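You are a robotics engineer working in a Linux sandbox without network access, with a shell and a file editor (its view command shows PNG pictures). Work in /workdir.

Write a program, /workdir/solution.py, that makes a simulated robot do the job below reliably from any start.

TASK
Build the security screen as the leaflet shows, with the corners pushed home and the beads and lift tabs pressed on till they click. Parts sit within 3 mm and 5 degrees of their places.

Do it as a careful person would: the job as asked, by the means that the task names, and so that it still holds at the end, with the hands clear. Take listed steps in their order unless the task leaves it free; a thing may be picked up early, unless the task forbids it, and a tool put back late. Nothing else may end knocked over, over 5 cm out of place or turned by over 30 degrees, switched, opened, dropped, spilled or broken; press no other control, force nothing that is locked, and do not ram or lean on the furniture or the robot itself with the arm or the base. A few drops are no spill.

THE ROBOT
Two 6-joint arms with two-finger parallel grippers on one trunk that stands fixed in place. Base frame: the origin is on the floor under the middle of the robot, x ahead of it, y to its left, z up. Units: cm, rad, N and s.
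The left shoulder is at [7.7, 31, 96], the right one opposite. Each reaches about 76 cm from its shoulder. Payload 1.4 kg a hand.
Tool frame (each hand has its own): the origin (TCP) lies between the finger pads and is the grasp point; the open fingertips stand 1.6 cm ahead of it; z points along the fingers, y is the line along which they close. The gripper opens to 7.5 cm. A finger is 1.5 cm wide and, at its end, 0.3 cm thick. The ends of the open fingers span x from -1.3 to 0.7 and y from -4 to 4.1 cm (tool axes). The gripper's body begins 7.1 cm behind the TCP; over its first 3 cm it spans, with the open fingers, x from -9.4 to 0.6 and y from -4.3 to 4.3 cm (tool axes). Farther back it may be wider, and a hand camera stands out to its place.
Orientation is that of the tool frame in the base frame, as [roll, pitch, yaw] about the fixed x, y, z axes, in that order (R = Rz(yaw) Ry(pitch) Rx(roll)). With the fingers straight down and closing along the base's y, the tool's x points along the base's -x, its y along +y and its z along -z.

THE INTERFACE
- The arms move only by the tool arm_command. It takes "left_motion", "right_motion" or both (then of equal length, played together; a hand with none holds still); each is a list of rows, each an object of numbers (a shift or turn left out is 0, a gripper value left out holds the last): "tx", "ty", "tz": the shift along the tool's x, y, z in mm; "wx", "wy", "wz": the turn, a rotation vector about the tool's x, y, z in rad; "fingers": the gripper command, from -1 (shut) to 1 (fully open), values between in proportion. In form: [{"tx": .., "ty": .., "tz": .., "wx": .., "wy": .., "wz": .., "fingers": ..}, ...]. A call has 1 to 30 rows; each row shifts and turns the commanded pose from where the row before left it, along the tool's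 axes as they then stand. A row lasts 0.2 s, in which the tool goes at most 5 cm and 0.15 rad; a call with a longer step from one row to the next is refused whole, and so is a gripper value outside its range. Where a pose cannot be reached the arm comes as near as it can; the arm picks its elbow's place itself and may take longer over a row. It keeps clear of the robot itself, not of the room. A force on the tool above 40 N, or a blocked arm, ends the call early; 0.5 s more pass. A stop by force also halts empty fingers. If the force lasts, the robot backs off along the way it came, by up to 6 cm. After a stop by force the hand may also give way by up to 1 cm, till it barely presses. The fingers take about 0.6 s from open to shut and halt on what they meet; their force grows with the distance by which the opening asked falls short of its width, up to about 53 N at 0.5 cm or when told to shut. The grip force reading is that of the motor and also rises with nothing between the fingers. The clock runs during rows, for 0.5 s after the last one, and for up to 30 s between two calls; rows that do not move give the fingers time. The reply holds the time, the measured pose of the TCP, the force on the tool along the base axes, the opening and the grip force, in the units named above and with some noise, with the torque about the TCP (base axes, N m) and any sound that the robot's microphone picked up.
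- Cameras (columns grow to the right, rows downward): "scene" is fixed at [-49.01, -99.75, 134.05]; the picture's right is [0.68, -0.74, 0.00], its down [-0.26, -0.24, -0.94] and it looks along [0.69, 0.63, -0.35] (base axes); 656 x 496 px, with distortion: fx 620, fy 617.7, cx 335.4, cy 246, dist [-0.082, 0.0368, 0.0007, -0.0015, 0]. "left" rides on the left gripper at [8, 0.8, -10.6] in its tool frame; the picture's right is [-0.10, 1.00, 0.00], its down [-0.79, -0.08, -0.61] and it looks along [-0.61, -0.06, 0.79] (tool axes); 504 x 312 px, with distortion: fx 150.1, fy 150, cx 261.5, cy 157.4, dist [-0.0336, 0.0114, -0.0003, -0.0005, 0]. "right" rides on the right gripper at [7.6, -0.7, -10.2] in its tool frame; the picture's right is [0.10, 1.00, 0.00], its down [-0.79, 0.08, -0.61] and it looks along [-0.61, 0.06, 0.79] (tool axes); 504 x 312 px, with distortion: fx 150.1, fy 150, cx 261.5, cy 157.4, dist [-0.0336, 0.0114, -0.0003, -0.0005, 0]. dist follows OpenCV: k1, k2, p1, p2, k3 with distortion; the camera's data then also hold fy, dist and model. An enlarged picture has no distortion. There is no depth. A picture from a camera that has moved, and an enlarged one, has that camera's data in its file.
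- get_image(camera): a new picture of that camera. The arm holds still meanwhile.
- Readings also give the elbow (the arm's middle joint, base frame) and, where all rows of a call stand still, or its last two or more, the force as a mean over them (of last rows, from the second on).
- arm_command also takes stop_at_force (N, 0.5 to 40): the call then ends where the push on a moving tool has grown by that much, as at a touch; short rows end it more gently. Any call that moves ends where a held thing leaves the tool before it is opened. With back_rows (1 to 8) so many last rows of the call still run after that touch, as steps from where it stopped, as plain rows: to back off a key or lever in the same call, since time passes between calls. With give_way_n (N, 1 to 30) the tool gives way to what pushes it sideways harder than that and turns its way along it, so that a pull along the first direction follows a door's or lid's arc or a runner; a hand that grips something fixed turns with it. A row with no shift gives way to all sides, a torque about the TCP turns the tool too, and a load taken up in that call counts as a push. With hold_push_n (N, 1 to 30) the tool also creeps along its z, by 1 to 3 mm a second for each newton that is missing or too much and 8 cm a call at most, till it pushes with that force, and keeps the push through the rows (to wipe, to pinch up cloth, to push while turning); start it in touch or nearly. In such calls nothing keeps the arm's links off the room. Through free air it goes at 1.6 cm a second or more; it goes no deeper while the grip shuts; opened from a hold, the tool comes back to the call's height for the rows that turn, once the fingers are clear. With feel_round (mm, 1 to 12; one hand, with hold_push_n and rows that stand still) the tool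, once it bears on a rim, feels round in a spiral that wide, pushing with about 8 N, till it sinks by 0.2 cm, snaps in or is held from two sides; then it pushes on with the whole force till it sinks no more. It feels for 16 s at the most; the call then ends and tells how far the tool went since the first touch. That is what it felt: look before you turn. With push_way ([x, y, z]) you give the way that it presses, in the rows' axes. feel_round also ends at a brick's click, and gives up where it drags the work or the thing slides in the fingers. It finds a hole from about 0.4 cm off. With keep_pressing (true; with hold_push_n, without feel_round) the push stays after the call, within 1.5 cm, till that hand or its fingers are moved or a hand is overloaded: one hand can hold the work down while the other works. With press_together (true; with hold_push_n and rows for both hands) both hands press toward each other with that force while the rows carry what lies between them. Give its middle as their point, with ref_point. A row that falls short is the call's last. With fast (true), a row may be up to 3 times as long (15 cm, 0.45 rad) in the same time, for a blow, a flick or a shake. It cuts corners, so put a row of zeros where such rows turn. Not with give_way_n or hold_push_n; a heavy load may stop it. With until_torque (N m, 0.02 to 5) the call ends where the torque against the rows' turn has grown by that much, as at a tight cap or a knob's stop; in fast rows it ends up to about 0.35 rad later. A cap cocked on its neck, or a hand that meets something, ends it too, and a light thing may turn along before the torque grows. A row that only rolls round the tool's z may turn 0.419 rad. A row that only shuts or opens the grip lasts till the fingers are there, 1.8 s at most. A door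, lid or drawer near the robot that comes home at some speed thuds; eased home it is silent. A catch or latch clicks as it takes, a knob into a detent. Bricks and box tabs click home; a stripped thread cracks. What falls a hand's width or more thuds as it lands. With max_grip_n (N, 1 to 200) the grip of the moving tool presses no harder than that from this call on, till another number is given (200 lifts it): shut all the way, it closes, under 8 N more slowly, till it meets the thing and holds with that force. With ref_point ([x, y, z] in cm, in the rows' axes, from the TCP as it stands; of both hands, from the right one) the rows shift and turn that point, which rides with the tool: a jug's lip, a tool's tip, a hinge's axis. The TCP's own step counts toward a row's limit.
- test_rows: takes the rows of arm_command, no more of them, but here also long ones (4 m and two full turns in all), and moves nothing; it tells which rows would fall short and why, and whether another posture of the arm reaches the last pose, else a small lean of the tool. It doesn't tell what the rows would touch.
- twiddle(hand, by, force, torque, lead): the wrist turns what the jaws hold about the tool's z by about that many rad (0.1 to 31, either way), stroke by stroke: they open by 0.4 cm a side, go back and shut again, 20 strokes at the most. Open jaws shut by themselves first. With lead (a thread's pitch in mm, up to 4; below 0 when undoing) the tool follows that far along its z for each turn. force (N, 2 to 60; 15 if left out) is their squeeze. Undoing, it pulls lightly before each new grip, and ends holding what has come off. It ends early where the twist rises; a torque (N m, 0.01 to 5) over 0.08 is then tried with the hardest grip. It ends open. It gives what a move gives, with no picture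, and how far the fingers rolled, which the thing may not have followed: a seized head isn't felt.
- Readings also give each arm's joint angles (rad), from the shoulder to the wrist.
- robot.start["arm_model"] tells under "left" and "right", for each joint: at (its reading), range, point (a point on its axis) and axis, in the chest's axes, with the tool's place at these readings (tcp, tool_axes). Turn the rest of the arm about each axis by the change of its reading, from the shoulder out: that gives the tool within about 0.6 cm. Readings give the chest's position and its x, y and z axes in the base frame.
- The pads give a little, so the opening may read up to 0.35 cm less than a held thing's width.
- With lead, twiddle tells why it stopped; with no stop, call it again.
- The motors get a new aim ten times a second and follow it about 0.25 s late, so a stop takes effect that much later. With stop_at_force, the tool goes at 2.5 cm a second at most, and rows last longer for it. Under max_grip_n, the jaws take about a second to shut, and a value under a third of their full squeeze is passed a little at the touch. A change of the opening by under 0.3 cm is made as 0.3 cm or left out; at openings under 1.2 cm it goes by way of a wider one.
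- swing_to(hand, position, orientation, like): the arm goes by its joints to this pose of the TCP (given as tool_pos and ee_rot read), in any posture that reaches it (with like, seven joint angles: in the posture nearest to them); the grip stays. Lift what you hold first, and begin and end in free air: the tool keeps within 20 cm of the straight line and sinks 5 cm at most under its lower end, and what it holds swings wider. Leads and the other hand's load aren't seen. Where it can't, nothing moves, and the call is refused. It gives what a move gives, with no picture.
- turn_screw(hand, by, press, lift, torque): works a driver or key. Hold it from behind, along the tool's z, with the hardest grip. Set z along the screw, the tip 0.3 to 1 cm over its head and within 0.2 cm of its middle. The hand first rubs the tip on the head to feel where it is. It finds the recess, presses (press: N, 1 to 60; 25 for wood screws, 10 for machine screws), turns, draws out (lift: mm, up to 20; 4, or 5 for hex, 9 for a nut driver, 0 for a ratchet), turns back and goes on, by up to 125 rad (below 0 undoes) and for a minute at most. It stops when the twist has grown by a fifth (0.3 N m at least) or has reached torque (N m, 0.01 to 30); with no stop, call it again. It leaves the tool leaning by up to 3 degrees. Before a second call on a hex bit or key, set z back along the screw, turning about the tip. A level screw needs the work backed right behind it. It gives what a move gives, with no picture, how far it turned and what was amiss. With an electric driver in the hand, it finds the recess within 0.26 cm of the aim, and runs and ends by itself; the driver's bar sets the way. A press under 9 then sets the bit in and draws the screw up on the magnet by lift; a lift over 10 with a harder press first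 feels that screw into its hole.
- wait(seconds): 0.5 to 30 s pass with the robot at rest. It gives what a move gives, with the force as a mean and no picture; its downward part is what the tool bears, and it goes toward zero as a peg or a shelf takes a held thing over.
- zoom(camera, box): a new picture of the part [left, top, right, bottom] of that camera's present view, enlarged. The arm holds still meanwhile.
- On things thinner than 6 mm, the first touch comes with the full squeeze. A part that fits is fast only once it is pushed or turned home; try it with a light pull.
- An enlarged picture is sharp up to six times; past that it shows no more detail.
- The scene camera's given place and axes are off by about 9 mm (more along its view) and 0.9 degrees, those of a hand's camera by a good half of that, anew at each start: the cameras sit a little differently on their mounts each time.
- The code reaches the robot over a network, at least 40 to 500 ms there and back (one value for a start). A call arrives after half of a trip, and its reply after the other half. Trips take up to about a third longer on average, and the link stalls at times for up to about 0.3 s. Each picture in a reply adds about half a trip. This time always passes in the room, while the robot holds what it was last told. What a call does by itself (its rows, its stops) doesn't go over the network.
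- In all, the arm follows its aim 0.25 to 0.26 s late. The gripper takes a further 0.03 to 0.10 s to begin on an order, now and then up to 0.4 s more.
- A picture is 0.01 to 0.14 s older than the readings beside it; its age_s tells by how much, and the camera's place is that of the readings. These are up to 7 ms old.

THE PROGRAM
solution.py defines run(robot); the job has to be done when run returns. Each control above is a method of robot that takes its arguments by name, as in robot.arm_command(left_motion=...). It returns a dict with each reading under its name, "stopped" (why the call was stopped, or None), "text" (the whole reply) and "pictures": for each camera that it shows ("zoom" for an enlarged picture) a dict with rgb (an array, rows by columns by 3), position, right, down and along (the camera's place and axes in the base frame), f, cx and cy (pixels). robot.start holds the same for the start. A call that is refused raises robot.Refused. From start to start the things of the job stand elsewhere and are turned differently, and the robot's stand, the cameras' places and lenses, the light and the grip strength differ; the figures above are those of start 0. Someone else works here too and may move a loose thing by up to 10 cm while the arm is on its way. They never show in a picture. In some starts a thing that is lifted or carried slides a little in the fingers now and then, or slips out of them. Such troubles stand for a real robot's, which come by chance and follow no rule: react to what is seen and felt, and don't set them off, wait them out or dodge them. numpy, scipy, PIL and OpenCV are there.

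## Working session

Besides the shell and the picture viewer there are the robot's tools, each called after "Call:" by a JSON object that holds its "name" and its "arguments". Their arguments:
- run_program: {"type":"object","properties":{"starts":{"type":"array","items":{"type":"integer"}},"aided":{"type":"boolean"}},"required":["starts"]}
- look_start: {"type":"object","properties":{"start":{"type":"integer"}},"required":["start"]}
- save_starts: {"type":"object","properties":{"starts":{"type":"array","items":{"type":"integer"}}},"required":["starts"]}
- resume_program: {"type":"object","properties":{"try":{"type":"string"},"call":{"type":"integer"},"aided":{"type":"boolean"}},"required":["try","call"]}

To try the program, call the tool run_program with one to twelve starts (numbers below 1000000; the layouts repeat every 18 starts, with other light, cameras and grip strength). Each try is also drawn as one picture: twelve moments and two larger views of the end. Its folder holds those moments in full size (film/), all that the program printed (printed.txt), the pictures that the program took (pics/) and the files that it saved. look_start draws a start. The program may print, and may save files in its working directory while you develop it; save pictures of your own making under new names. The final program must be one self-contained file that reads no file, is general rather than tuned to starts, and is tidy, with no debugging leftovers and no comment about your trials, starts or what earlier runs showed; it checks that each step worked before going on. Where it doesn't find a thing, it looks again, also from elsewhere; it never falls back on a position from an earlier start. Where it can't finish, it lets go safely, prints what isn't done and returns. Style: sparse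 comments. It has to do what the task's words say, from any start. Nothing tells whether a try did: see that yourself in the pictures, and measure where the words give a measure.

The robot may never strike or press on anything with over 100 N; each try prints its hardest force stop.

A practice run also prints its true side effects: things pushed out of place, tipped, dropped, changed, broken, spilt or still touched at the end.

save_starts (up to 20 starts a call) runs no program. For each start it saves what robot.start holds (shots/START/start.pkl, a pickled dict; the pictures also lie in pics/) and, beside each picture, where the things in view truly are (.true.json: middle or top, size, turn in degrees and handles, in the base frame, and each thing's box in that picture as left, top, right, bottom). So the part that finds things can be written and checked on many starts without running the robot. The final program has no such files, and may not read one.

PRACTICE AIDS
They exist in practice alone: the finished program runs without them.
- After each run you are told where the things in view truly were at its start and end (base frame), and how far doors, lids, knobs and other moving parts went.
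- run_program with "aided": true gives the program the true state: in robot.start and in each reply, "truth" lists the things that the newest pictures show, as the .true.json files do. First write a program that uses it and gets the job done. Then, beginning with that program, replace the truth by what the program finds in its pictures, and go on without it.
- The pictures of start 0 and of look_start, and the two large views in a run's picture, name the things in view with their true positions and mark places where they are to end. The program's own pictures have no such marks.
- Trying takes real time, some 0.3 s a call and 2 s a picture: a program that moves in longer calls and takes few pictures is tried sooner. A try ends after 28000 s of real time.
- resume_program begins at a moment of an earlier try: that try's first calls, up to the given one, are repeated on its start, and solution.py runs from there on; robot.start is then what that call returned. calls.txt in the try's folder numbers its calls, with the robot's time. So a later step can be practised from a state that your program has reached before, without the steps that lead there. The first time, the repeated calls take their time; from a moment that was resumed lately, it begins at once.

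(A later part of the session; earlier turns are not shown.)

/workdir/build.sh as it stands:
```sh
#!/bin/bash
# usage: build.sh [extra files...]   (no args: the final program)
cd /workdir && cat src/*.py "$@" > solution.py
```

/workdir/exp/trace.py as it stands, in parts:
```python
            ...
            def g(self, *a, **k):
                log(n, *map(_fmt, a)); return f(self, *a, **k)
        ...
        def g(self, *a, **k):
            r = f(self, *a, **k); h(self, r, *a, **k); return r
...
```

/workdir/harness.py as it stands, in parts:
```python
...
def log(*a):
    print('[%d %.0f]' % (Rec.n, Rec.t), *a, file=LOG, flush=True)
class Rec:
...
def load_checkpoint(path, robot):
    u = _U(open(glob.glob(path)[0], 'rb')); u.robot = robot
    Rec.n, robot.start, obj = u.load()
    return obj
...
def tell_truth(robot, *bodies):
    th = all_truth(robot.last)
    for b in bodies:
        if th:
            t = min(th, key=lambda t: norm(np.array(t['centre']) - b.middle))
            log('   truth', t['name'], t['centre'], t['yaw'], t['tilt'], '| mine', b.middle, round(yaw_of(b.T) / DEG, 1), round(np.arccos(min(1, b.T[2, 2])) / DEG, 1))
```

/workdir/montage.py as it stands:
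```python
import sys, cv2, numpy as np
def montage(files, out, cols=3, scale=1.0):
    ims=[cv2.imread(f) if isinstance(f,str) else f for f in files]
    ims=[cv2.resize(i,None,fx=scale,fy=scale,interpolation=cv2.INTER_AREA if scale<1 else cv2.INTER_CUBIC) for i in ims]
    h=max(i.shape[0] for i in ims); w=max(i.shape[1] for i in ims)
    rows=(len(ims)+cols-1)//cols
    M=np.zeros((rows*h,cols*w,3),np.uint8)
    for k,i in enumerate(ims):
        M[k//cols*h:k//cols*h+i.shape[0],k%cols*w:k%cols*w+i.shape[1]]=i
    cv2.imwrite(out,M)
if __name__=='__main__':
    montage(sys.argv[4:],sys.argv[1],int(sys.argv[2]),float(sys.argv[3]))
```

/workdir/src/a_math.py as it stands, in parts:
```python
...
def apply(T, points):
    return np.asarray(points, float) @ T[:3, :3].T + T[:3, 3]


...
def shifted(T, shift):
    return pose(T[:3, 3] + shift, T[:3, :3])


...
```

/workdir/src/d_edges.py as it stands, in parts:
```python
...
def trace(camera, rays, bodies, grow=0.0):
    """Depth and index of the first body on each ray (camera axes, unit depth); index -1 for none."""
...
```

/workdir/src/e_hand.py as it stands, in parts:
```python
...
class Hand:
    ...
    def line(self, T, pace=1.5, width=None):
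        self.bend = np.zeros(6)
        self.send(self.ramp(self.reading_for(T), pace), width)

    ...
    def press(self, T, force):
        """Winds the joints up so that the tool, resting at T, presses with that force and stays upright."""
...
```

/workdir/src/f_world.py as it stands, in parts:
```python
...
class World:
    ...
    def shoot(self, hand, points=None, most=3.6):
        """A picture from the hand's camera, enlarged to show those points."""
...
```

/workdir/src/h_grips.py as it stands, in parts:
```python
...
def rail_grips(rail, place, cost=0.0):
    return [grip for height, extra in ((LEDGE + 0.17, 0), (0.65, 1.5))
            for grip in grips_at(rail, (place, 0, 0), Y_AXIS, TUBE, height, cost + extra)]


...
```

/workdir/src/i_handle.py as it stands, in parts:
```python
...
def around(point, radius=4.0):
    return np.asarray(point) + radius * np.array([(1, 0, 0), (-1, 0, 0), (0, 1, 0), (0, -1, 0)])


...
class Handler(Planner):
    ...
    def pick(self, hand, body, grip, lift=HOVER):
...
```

View /workdir/v/a.png

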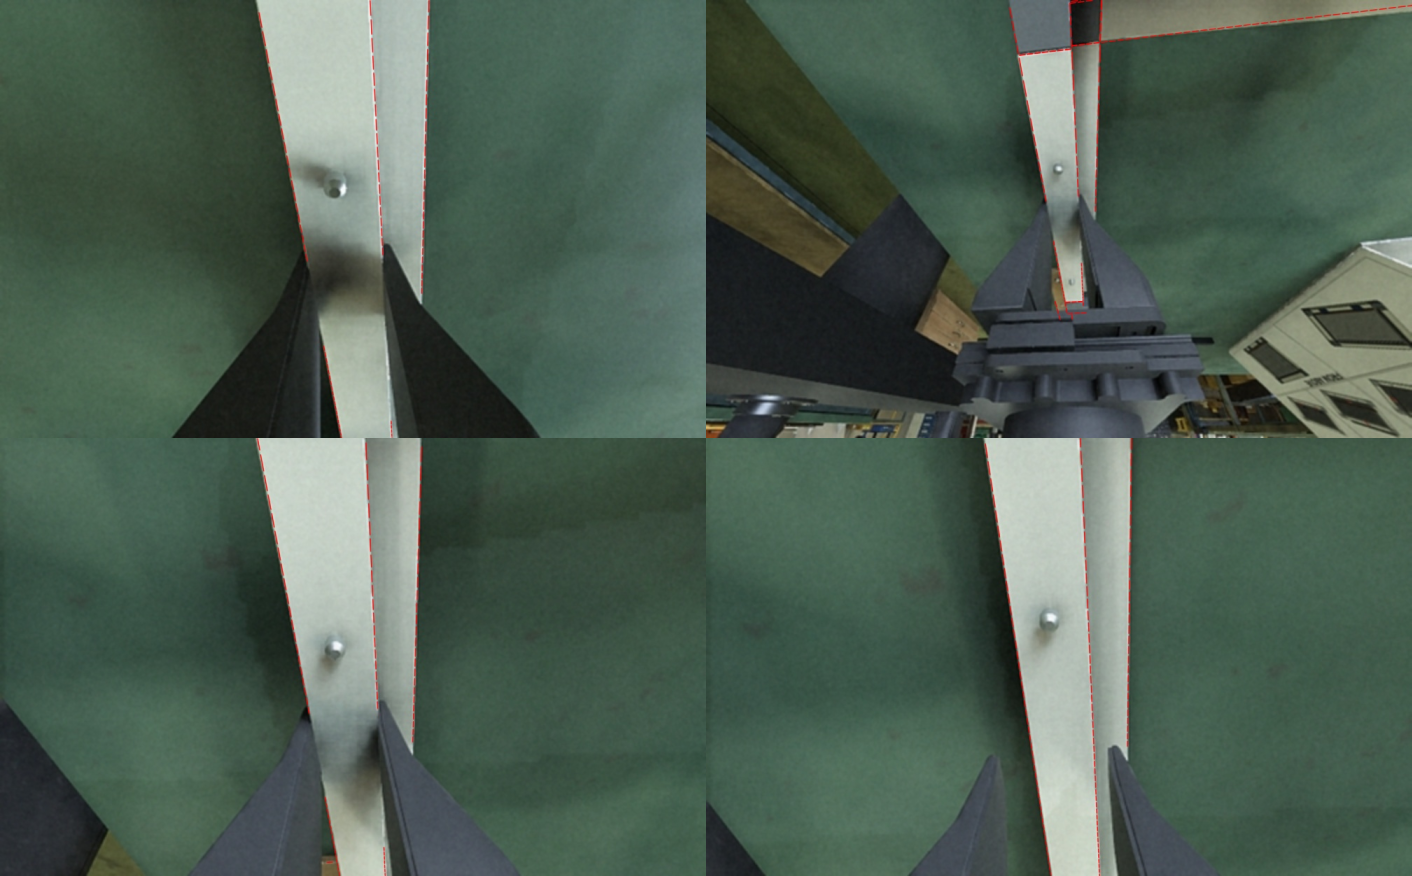

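```bash
cd /workdir && ls runs/013*/ck
cat > exp/e5.py <<'EOF'

def run(robot):
    robot = Rec(robot)
    b = load_checkpoint('/workdir/runs/013*/ck/*s3*', robot); w = b.world; L = w.left
    part, base = b.parts['left rail'], b.parts['bottom rail']
    part.rel, part.parent = part.T, None
    ahead = np.array([0, -1.0, 0])
    gs = [g for g in rail_grips(part, 1.0) if (part.T @ g.rel)[:3, 0] @ ahead > 0]
    b.pick(L, part, min(gs, key=lambda g: g.cost), 0)
    T = L.T
    def show(tag):
        w.pictures = [w.shoot(L, around(apply(part.T, (7.3, 0.5, 0.7)), 2), 5)]
        cv2.imwrite('j_%04d_%s.png' % (Rec.n, tag), w.pictures[0].rgb[..., ::-1]); w.shoot(L); tell_truth(robot, part, b.parts['bottom left corner'], base)
    show('start')
    for top in (10, 20, 28, 34):
        for f in np.linspace(3, top, 5):
            try: L.press(T, f * ahead)
            except Failed as e: log(e); return
        log(robot.last['left_ft_force']); show('push%d' % top)
        L.press(T, 0.4 * top * ahead); L.press(T, 0.5 * ahead)
        L.line(shifted(T, -1.2 * ahead), 0.3); show('pull%d' % top)
        L.line(T, 0.3)
EOF
./build.sh harness.py exp/trace.py exp/e5.py
```

```text
0173_s1.pkl
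0239_s2.pkl
0305_s3.pkl
```

Call:
{"name": "resume_program", "arguments": {"try": "runs/013_start4", "call": 305, "aided": true}}

```text
start 4: the program crashed; ended at 324 s after 1 calls; force stops 0; side effects: none; picture: runs/014_start4/film.png
truly, at the start (base frame, cm): studded bottom rail middle [57.4, 5.3, 74.9], turned -80.0 degrees; plain top rail middle [42.3, 12.0, 74.7], turned 95.0 degrees; security mesh panel middle [45.6, -35.8, 82.9], turned -9.0 degrees; short screen rail middle [32.7, 13.4, 74.7], turned -120.0 degrees; short screen rail middle [65.2, 26.5, 74.7], turned -15.0 degrees; screen corner stake middle [28.3, 29.3, 74.7], turned -77.0 degrees; screen corner stake middle [63.7, 38.2, 74.7], turned -67.0 degrees; screen corner stake middle [40.3, 40.8, 74.7], turned -11.0 degrees; screen corner stake middle [48.5, 53.7, 74.7], turned 74.0 degrees; short clamping bead middle [57.0, -17.7, 74.6], turned -4.0 degrees; short clamping bead middle [33.7, -13.2, 74.6], turned 27.0 degrees; long clamping bead middle [42.9, -27.2, 74.6], turned -5.0 degrees; long clamping bead middle [26.6, -36.9, 74.6], turned 89.0 degrees; lift tab middle [30.5, -35.6, 74.8], turned 92.0 degrees; lift tab middle [45.1, -5.9, 74.8], turned -119.0 degrees; slotted mesh stand middle [45.6, -36.0, 75.6], turned -99.0 degrees
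truly, at the end (base frame, cm): studded bottom rail middle [35.2, 16.2, 74.9], turned -131.0 degrees; plain top rail middle [60.3, 49.8, 74.7], turned -159.0 degrees; security mesh panel middle [45.6, -35.8, 82.9], turned -9.0 degrees; short screen rail middle [27.9, -3.6, 74.7], turned -88.0 degrees; short screen rail middle [65.2, 26.5, 74.7], turned -15.0 degrees; screen corner stake middle [44.5, 25.6, 74.7], turned -139.0 degrees; screen corner stake middle [63.7, 38.2, 74.7], turned -67.0 degrees; screen corner stake middle [30.2, 50.9, 74.7], turned 1.0 degrees; screen corner stake middle [48.5, 53.7, 74.7], turned 74.0 degrees; short clamping bead middle [57.0, -17.7, 74.6], turned -4.0 degrees; short clamping bead middle [33.7, -13.2, 74.6], turned 27.0 degrees; long clamping bead middle [42.9, -27.2, 74.6], turned -5.0 degrees; long clamping bead middle [26.6, -36.9, 74.6], turned 89.0 degrees; lift tab middle [30.5, -35.6, 74.8], turned 92.0 degrees; lift tab middle [45.1, -5.9, 74.8], turned -119.0 degrees; slotted mesh stand middle [45.6, -36.0, 75.6], turned -99.0 degrees
Traceback (most recent call last):
  File "solution.py", line 1546, in run
    b.pick(L, part, min(gs, key=lambda g: g.cost), 0)
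    ~~~~~~^^^^^^^^^^^^^^^^^^^^^^^^^^^^^^^^^^^^^^^^^^^
  File "solution.py", line 1503, in g
    log(n, *map(_fmt, a)); return f(self, *a, **k)
                                  ~^^^^^^^^^^^^^^^
  File "solution.py", line 1175, in pick
    self.travel(hand, raised(body.T @ grip.rel), grip.opening)
    ~~~~~~~~~~~^^^^^^^^^^^^^^^^^^^^^^^^^^^^^^^^^^^^^^^^^^^^^^^
  File "solution.py", line 942, in travel
    hand.send(commands[1:], width)
    ~~~~~~~~~^^^^^^^^^^^^^^^^^^^^^
  File "solution.py", line 548, in send
    raise Failed("the %s arm was stopped" % self.side)
<run_path>.Failed: the left arm was stopped
```

```bash
cd /workdir; d=$(ls -d runs/* | tail -1) && cat $d/log.txt | sed 's/  */ /g' | cut -c1-150; python montage.py v/a.png 3 1 $d/j_*
```

```text
[305 0] pick left <short rail [36.1 22. ]> grip(w2.0 c0.0 at [1. 0. 2.] tilt -0) 0
[306 324] reply: None ['left hand out of reach, approached as far as the arm can: row 27 (row 27: joint 6 at its end (1 is at the shoulder); short by [ WARN:0@0.008] global loadsave.cpp:275 findDecoder imread_('runs/014_start4/j_*'): can't open/read file: check file path/integrity
Traceback (most recent call last):
  File "/workdir/montage.py", line 12, in <module>
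    montage(sys.argv[4:],sys.argv[1],int(sys.argv[2]),float(sys.argv[3]))
    ~~~~~~~^^^^^^^^^^^^^^^^^^^^^^^^^^^^^^^^^^^^^^^^^^^^^^^^^^^^^^^^^^^^^^
  File "/workdir/montage.py", line 4, in montage
    ims=[cv2.resize(i,None,fx=scale,fy=scale,interpolation=cv2.INTER_AREA if scale<1 else cv2.INTER_CUBIC) for i in ims]
         ~~~~~~~~~~^^^^^^^^^^^^^^^^^^^^^^^^^^^^^^^^^^^^^^^^^^^^^^^^^^^^^^^^^^^^^^^^^^^^^^^^^^^^^^^^^^^^^^^
cv2.error: OpenCV(4.12.0) /io/opencv/modules/imgproc/src/resize.cpp:4208: error: (-215:Assertion failed) !ssize.empty() in function 'resize'
```

View /workdir/v/a.png

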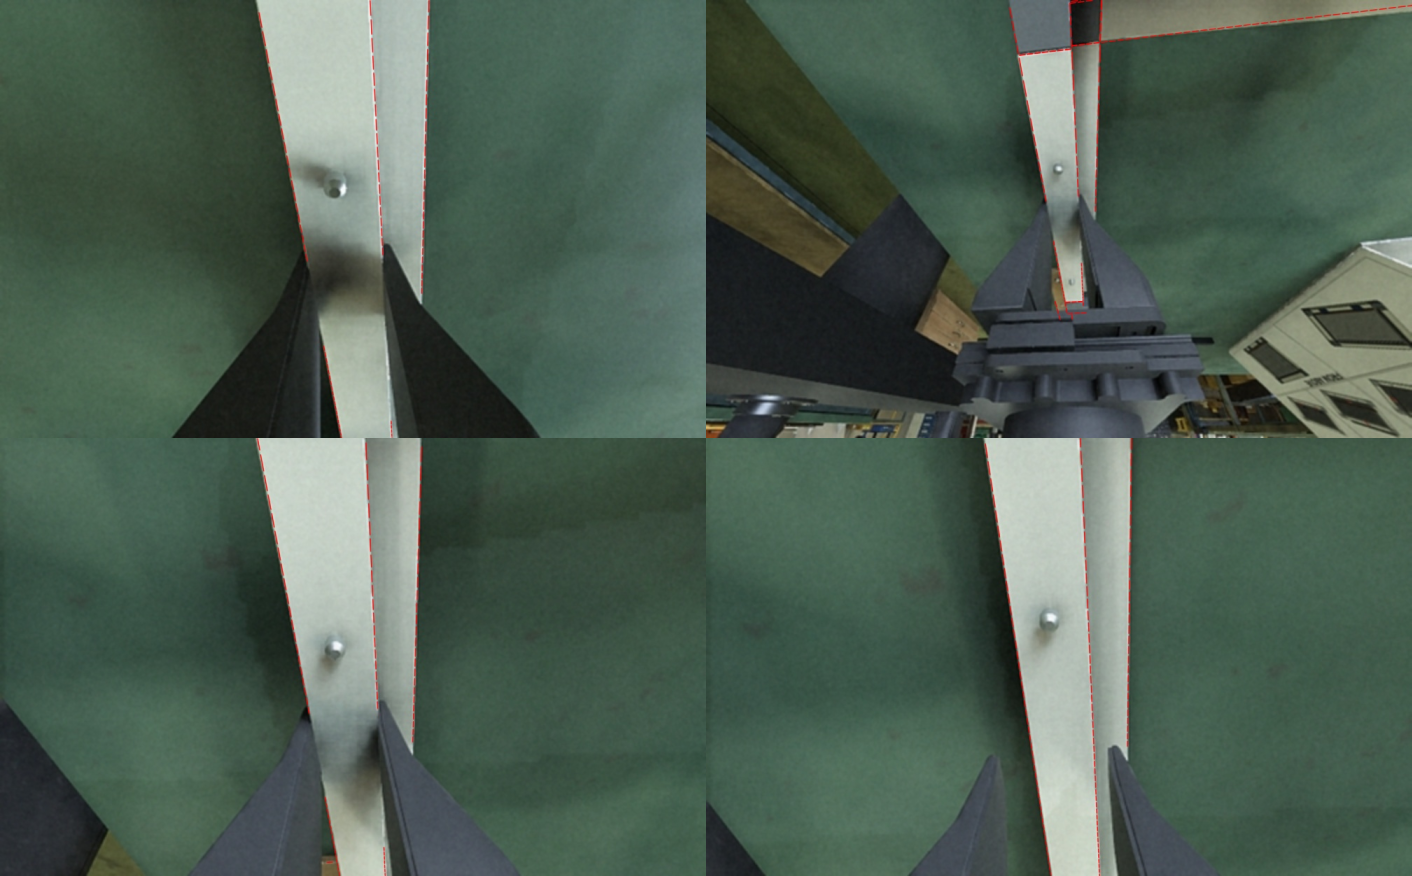

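```bash
cd /workdir && ls && wc -l src/*.py *.py exp/*.py && cat build.sh
```

```text
ba.py
build.sh
dev.py
dims.py
exp
exp_base.py
fingfit.py
harness.py
kinfit.py
mock.py
montage.py
old
pics
plot.py
runs
shots
solution.py
src
start0
stiff.py
v
    73 src/a_math.py
    72 src/b_kin.py
   122 src/c_shapes.py
   175 src/d_edges.py
   166 src/e_hand.py
   176 src/f_world.py
   167 src/g_plan.py
    63 src/h_grips.py
   212 src/i_handle.py
   178 src/k_build.py
    63 ba.py
    32 dev.py
    25 dims.py
    28 exp_base.py
    43 fingfit.py
    83 harness.py
    26 kinfit.py
    36 mock.py
    12 montage.py
    11 plot.py
  1559 solution.py
    16 stiff.py
    32 exp/e1.py
    35 exp/e2.py
    25 exp/e3.py
    35 exp/e4.py
    22 exp/e5.py
    56 exp/lib.py
    50 exp/trace.py
  3593 total
#!/bin/bash
# usage: build.sh [extra files...]   (no args: the final program)
cd /workdir && cat src/*.py "$@" > solution.py
```

```bash
cd /workdir && cat src/a_math.py src/b_kin.py src/c_shapes.py
```

```text
import itertools

import cv2
import numpy as np
from scipy import ndimage
from scipy.spatial import ConvexHull, cKDTree
from scipy.spatial.transform import Rotation

PI = np.pi
DEG = PI / 180
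UP = np.array([0.0, 0.0, 1.0])


# ---------------------------------------------------------------- poses

def rot(vector):
    return cv2.Rodrigues(np.asarray(vector, float))[0]


def rotvec(matrix):
    return Rotation.from_matrix(matrix[:3, :3]).as_rotvec()


def pose(position=(0, 0, 0), rotation=None):
    T = np.eye(4)
    T[:3, 3] = position
    if rotation is not None:
        T[:3, :3] = rotation
    return T


def flat(x, y, yaw, z=0.0):
    return pose((x, y, z), rot((0, 0, yaw)))


def inv(T):
    return pose(-T[:3, :3].T @ T[:3, 3], T[:3, :3].T)


def apply(T, points):
    return np.asarray(points, float) @ T[:3, :3].T + T[:3, 3]


def yaw_of(T):
    return np.arctan2(T[1, 0], T[0, 0])


def wrap(angle):
    return (angle + PI) % (2 * PI) - PI


def norm(vector):
    return np.linalg.norm(vector, axis=-1)


def unit(vector):
    vector = np.asarray(vector, float)
    return vector / (norm(vector)[..., None] + 1e-12)


def shifted(T, shift):
    return pose(T[:3, 3] + shift, T[:3, :3])


def nudged(T, step):
    """T shifted by step[:3] and turned about its own origin by step[3:], in base axes."""
    return pose(T[:3, 3] + step[:3], rot(step[3:]) @ T[:3, :3])


def between(A, B):
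    """The step for which nudged(A, step) is B."""
    return np.r_[B[:3, 3] - A[:3, 3], rotvec(B[:3, :3] @ A[:3, :3].T)]


# ---------------------------------------------------------------- kinematics

class Chain:
    """Closed-form kinematics. Joints: base yaw, three pitches, wrist swing, tool roll."""

    def __init__(self, model, chest):
        R, t, points, axes = np.eye(3), np.zeros(3), [], []
        used = [i for i, axis in enumerate(model["axis"]) if norm(np.array(axis)) > 0.5]
        for i in used:
            axis, point = unit(model["axis"][i]), np.array(model["point"][i])
            points.append(R @ point + t + chest)
            axes.append(R @ axis)
            back = rot(-model["at"][i] * axis)
            t, R = t + R @ (point - back @ point), R @ back
        tool_axes = R @ np.array(model["tool_axes"]).T
        self.base = np.r_[points[0][:2], points[1][2]]
        self.shoulder = points[1][0] - points[0][0]
        self.upper = points[2][2] - points[1][2]
        fore = points[3] - points[2]
        self.fore, self.crook = np.hypot(fore[0], fore[2]), np.arctan2(fore[0], fore[2])
        self.neck = points[4][2] - points[3][2]
        self.wrist = tool_axes.T @ (points[3] + self.neck * UP - (R @ model["tcp"] + t + chest))
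        self.sign = np.sign([axes[0][2], axes[1][1], axes[2][1], axes[3][1], axes[4][0], axes[5] @ tool_axes[:, 2]])
        self.zero = np.array([0, 0, 0, 0, np.arctan2(-tool_axes[1, 2], tool_axes[2, 2]), 0])
        self.used = used
        ends = np.array(model["range"])[used] * self.sign[:, None] + self.zero[:, None]
        self.low, self.high = ends.min(1), ends.max(1)
        self.low[2] = 0.1 - self.crook

    def from_reading(self, angles):
        return np.array(angles)[self.used] * self.sign + self.zero

    def frames(self, q):
        """Points on the six joint axes, the axes, and the tool's pose."""
        out, side = np.array([np.cos(q[0]), np.sin(q[0]), 0]), np.array([-np.sin(q[0]), np.cos(q[0]), 0])
        points = [self.base, self.base + self.shoulder * out]
        pitch = q[1] + q[2] + q[3]
        for length, angle in ((self.upper, q[1]), (self.fore, q[1] + q[2] + self.crook), (self.neck, pitch)):
            points.append(points[-1] + length * (np.sin(angle) * out + np.cos(angle) * UP))
        neck = rot(q[0] * UP) @ rot((0, pitch, 0))
        R = neck @ rot((q[4], 0, 0)) @ rot(q[5] * UP)
        axes = np.array([UP, side, side, side, neck[:, 0], R[:, 2]])
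        return np.array(points + points[-1:]), axes, pose(points[-1] - R @ self.wrist, R)

    def forward(self, q):
        return self.frames(q)[2]

    def jacobian(self, q):
        points, axes, T = self.frames(q)
        return np.vstack([np.cross(axes, T[:3, 3] - points).T, axes.T])

    def inverse(self, T):
        """Joint angles for one pose or a stack of poses, and the angle left to the nearest limit."""
        R = T[..., :3, :3]
        w = T[..., :3, 3] + R @ self.wrist - self.base
        yaw = np.arctan2(w[..., 1], w[..., 0])
        c, s = np.cos(yaw)[..., None], np.sin(yaw)[..., None]
        out, side, up = c * R[..., 0, :] + s * R[..., 1, :], c * R[..., 1, :] - s * R[..., 0, :], R[..., 2, :]
        swing = -np.arcsin(np.clip(side[..., 2], -1, 1))
        pitch = np.arctan2(out[..., 2], up[..., 2]) % (2 * PI)
        roll = np.arctan2(side[..., 0], side[..., 1])
        r = np.hypot(w[..., 0], w[..., 1]) - self.shoulder - self.neck * np.sin(pitch)
        z = w[..., 2] - self.neck * np.cos(pitch)
        cosine = (r * r + z * z - self.upper ** 2 - self.fore ** 2) / (2 * self.upper * self.fore)
        bend = np.arccos(np.clip(cosine, -1, 1))
        lift = np.arctan2(r, z) - np.arctan2(self.fore * np.sin(bend), self.upper + self.fore * np.cos(bend))
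        elbow = bend - self.crook
        q = np.stack([yaw, lift, elbow, pitch - lift - elbow, swing, roll], -1)
        room = np.minimum(q - self.low, self.high - q).min(-1)
        return q, room - np.maximum(cosine - 1, 0)


# ---------------------------------------------------------------- shapes (cm)

class Solid:
    """A convex piece: its corners, face planes and sharp edges."""

    def __init__(self, points, sharp=True):
        points = np.array(points, float)
        hull = ConvexHull(points)
        self.points = points[hull.vertices]
        self.planes = np.unique(hull.equations.round(6) + 0.0, axis=0)
        on = np.abs(self.points @ self.planes[:, :3].T + self.planes[:, 3]) < 1e-4
        pairs = itertools.combinations(range(len(self.points)), 2) if sharp else ()
        self.edges = [self.points[[i, j]] for i, j in pairs if (on[i] & on[j]).sum() > 1]

    def gap(self, points):
        return (points @ self.planes[:, :3].T + self.planes[:, 3]).max(-1)

    def entry(self, eye, rays, grow=0.0):
        """How far along each ray it enters the piece; inf for a miss."""
        rate = rays @ self.planes[:, :3].T + 1e-12
        at = (grow - self.planes[:, :3] @ eye - self.planes[:, 3]) / rate
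        near = np.where(rate < 0, at, 0).max(1)
        far = np.where(rate > 0, at, np.inf).min(1)
        return np.where(near < far, near, np.inf)


class Shape:
    """A union of convex pieces, with the creases of its surface as straight segments."""

    def __init__(self, *solids):
        self.solids = solids
        self.points = np.vstack([s.points for s in solids])
        self.middle = (self.points.min(0) + self.points.max(0)) / 2
        edges = []
        turn = (np.arange(24) + 0.5) * PI / 12
        for a, b in (edge for s in solids for edge in s.edges):
            n = max(2, int(round(norm(b - a) / 0.05)))
            across = np.linalg.svd((b - a)[None])[2][1:]
            ring = 0.01 * np.c_[np.cos(turn), np.sin(turn)] @ across
            along = a + (b - a) * ((np.arange(n) + 0.5) / n)[:, None]
            filled = (self.gap(along[:, None] + ring) < 0).mean(1)
            for run in ndimage.find_objects(ndimage.label((abs(filled - 0.5) > 0.05) & (filled < 0.95))[0]):
                ends = a + (b - a) * np.array([[run[0].start], [run[0].stop]]) / n
                if not any(norm(ends.mean(0) - e.mean(0)) < 0.02 for e in edges):
                    edges.append(ends)
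        self.edges = np.array(edges).reshape(-1, 2, 3)
        dots = np.vstack([self.points] + [np.linspace(a, b, int(norm(b - a)) + 2) for s in solids for a, b in s.edges])
        self.dots = dots[np.unique(np.floor(dots / 0.7), axis=0, return_index=True)[1]]

    def gap(self, points):
        return np.min([s.gap(points) for s in self.solids], axis=0)


def box(xs, ys, zs, sharp=True):
    return Solid(list(itertools.product(xs, ys, zs)), sharp)


def plate(xs, ys, height):
    """A low box, whose lower edges are lost in its shadow."""
    solid = box(xs, ys, (0, height))
    solid.edges = [edge for edge in solid.edges if edge[:, 2].min() > 0]
    return solid


def peg(x, y, radius, low, high):
    ring = [(x + radius * np.cos(a), y + radius * np.sin(a)) for a in np.arange(8) * PI / 4]
    return Solid([(*p, z) for p in ring for z in (low, high)], sharp=False)


LONG, SHORT, TUBE, HEIGHT, FLANGE, LEDGE = 21.6, 14.6, 2.0, 1.4, 1.2, 0.25
SHOULDER, TANG, STUD = 2.2, 2.2, 6.0


def rail_shape(length, studs=()):
    """Origin under the tube's middle, x along it, the flange towards +y."""
    xs = (-length / 2, length / 2)
    return Shape(box(xs, (-1, 1), (0, HEIGHT)), plate(xs, (1, 1 + FLANGE), LEDGE),
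                 *[peg(x, 0, 0.25, HEIGHT, 1.9) for x in studs])


def corner_shape():
    """Origin under the crossing of the tubes' axes, tangs along +x and +y."""
    tang = [(x, y * (0.78 - cut), 0.7 + z * (0.48 - cut)) for y in (-1, 1) for z in (-1, 1)
            for x, cut in ((SHOULDER, 0), (SHOULDER + TANG - 0.2, 0), (SHOULDER + TANG, 0.18))]
    return Shape(box((-1, SHOULDER), (-1, 1), (0, HEIGHT)), box((-1, 1), (1, SHOULDER), (0, HEIGHT)),
                 plate((1, SHOULDER), (1, SHOULDER), LEDGE), Solid(tang), Solid(np.array(tang)[:, [1, 0, 2]]))


def bead_shape(length):
    section = [(a * y, 0.6 + b * z) for y, z in ((0.55, 0.5), (0.45, 0.6)) for a in (-1, 1) for b in (-1, 1)]
    return Shape(Solid([(x, *p) for x in (-length / 2, length / 2) for p in section]))


SHAPES = {
    "studded rail": rail_shape(LONG, (-STUD, STUD)),
    "top rail": rail_shape(LONG),
    "short rail": rail_shape(SHORT),
    "corner": corner_shape(),
    "short bead": bead_shape(16.8),
    "black bead": bead_shape(21.4),
    "brown bead": bead_shape(21.4),
    "tab": Shape(box((-1.4, 1.4), (-0.8, 0.8), (0, 1.0)), box((-1.4, 1.4), (-0.17, 0.17), (1.0, 2.0))),
    "fence": Shape(plate((-9.5, 9.5), (-1.1, 1.1), 0.4), *[peg(x, 0, 0.35, 0.4, 0.6) for x in (-7.5, 0, 7.5)]),
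    "stand": Shape(box((-7, 7), (-2.8, 2.8), (0, 3.2))),
    "mesh": Shape(box((-11.85, 11.85), (-8.35, 8.35), (0, 0.2))),
}


def finger_shape(side, spare=0.0):
    """In tool axes, with the pad at y = 0."""
    levels = [(TIP + spare, 0.0, 0.27, -0.57), (-1.1, 0.02, 0.75, -2.85), (-4.7, 0.3, 2.23, -5.9), (-7.1, 0.3, 2.25, -9.5)]
    return Shape(*[Solid([(x, side * y, z) for z, inner, outer, back in pair for y in (inner - spare, outer + spare)
                          for x in (0.57 + spare, back - spare)], sharp=not spare) for pair in zip(levels, levels[1:])])


TIP = 1.6
FINGERS = {side: finger_shape(side) for side in (-1, 1)}
FINGER_COVERS = {side: finger_shape(side, 0.1) for side in (-1, 1)}
PALM = Shape(box((-9.8, 1.0), (-5, 5), (-9.6, -6.9), False), box((-7.8, -1), (-3.4, 3.4), (-27, -9), False))
CAMERA_BOOM = Shape(box((-1, 11), (-2.5, 2.5), (-14, -9.5), False))
```

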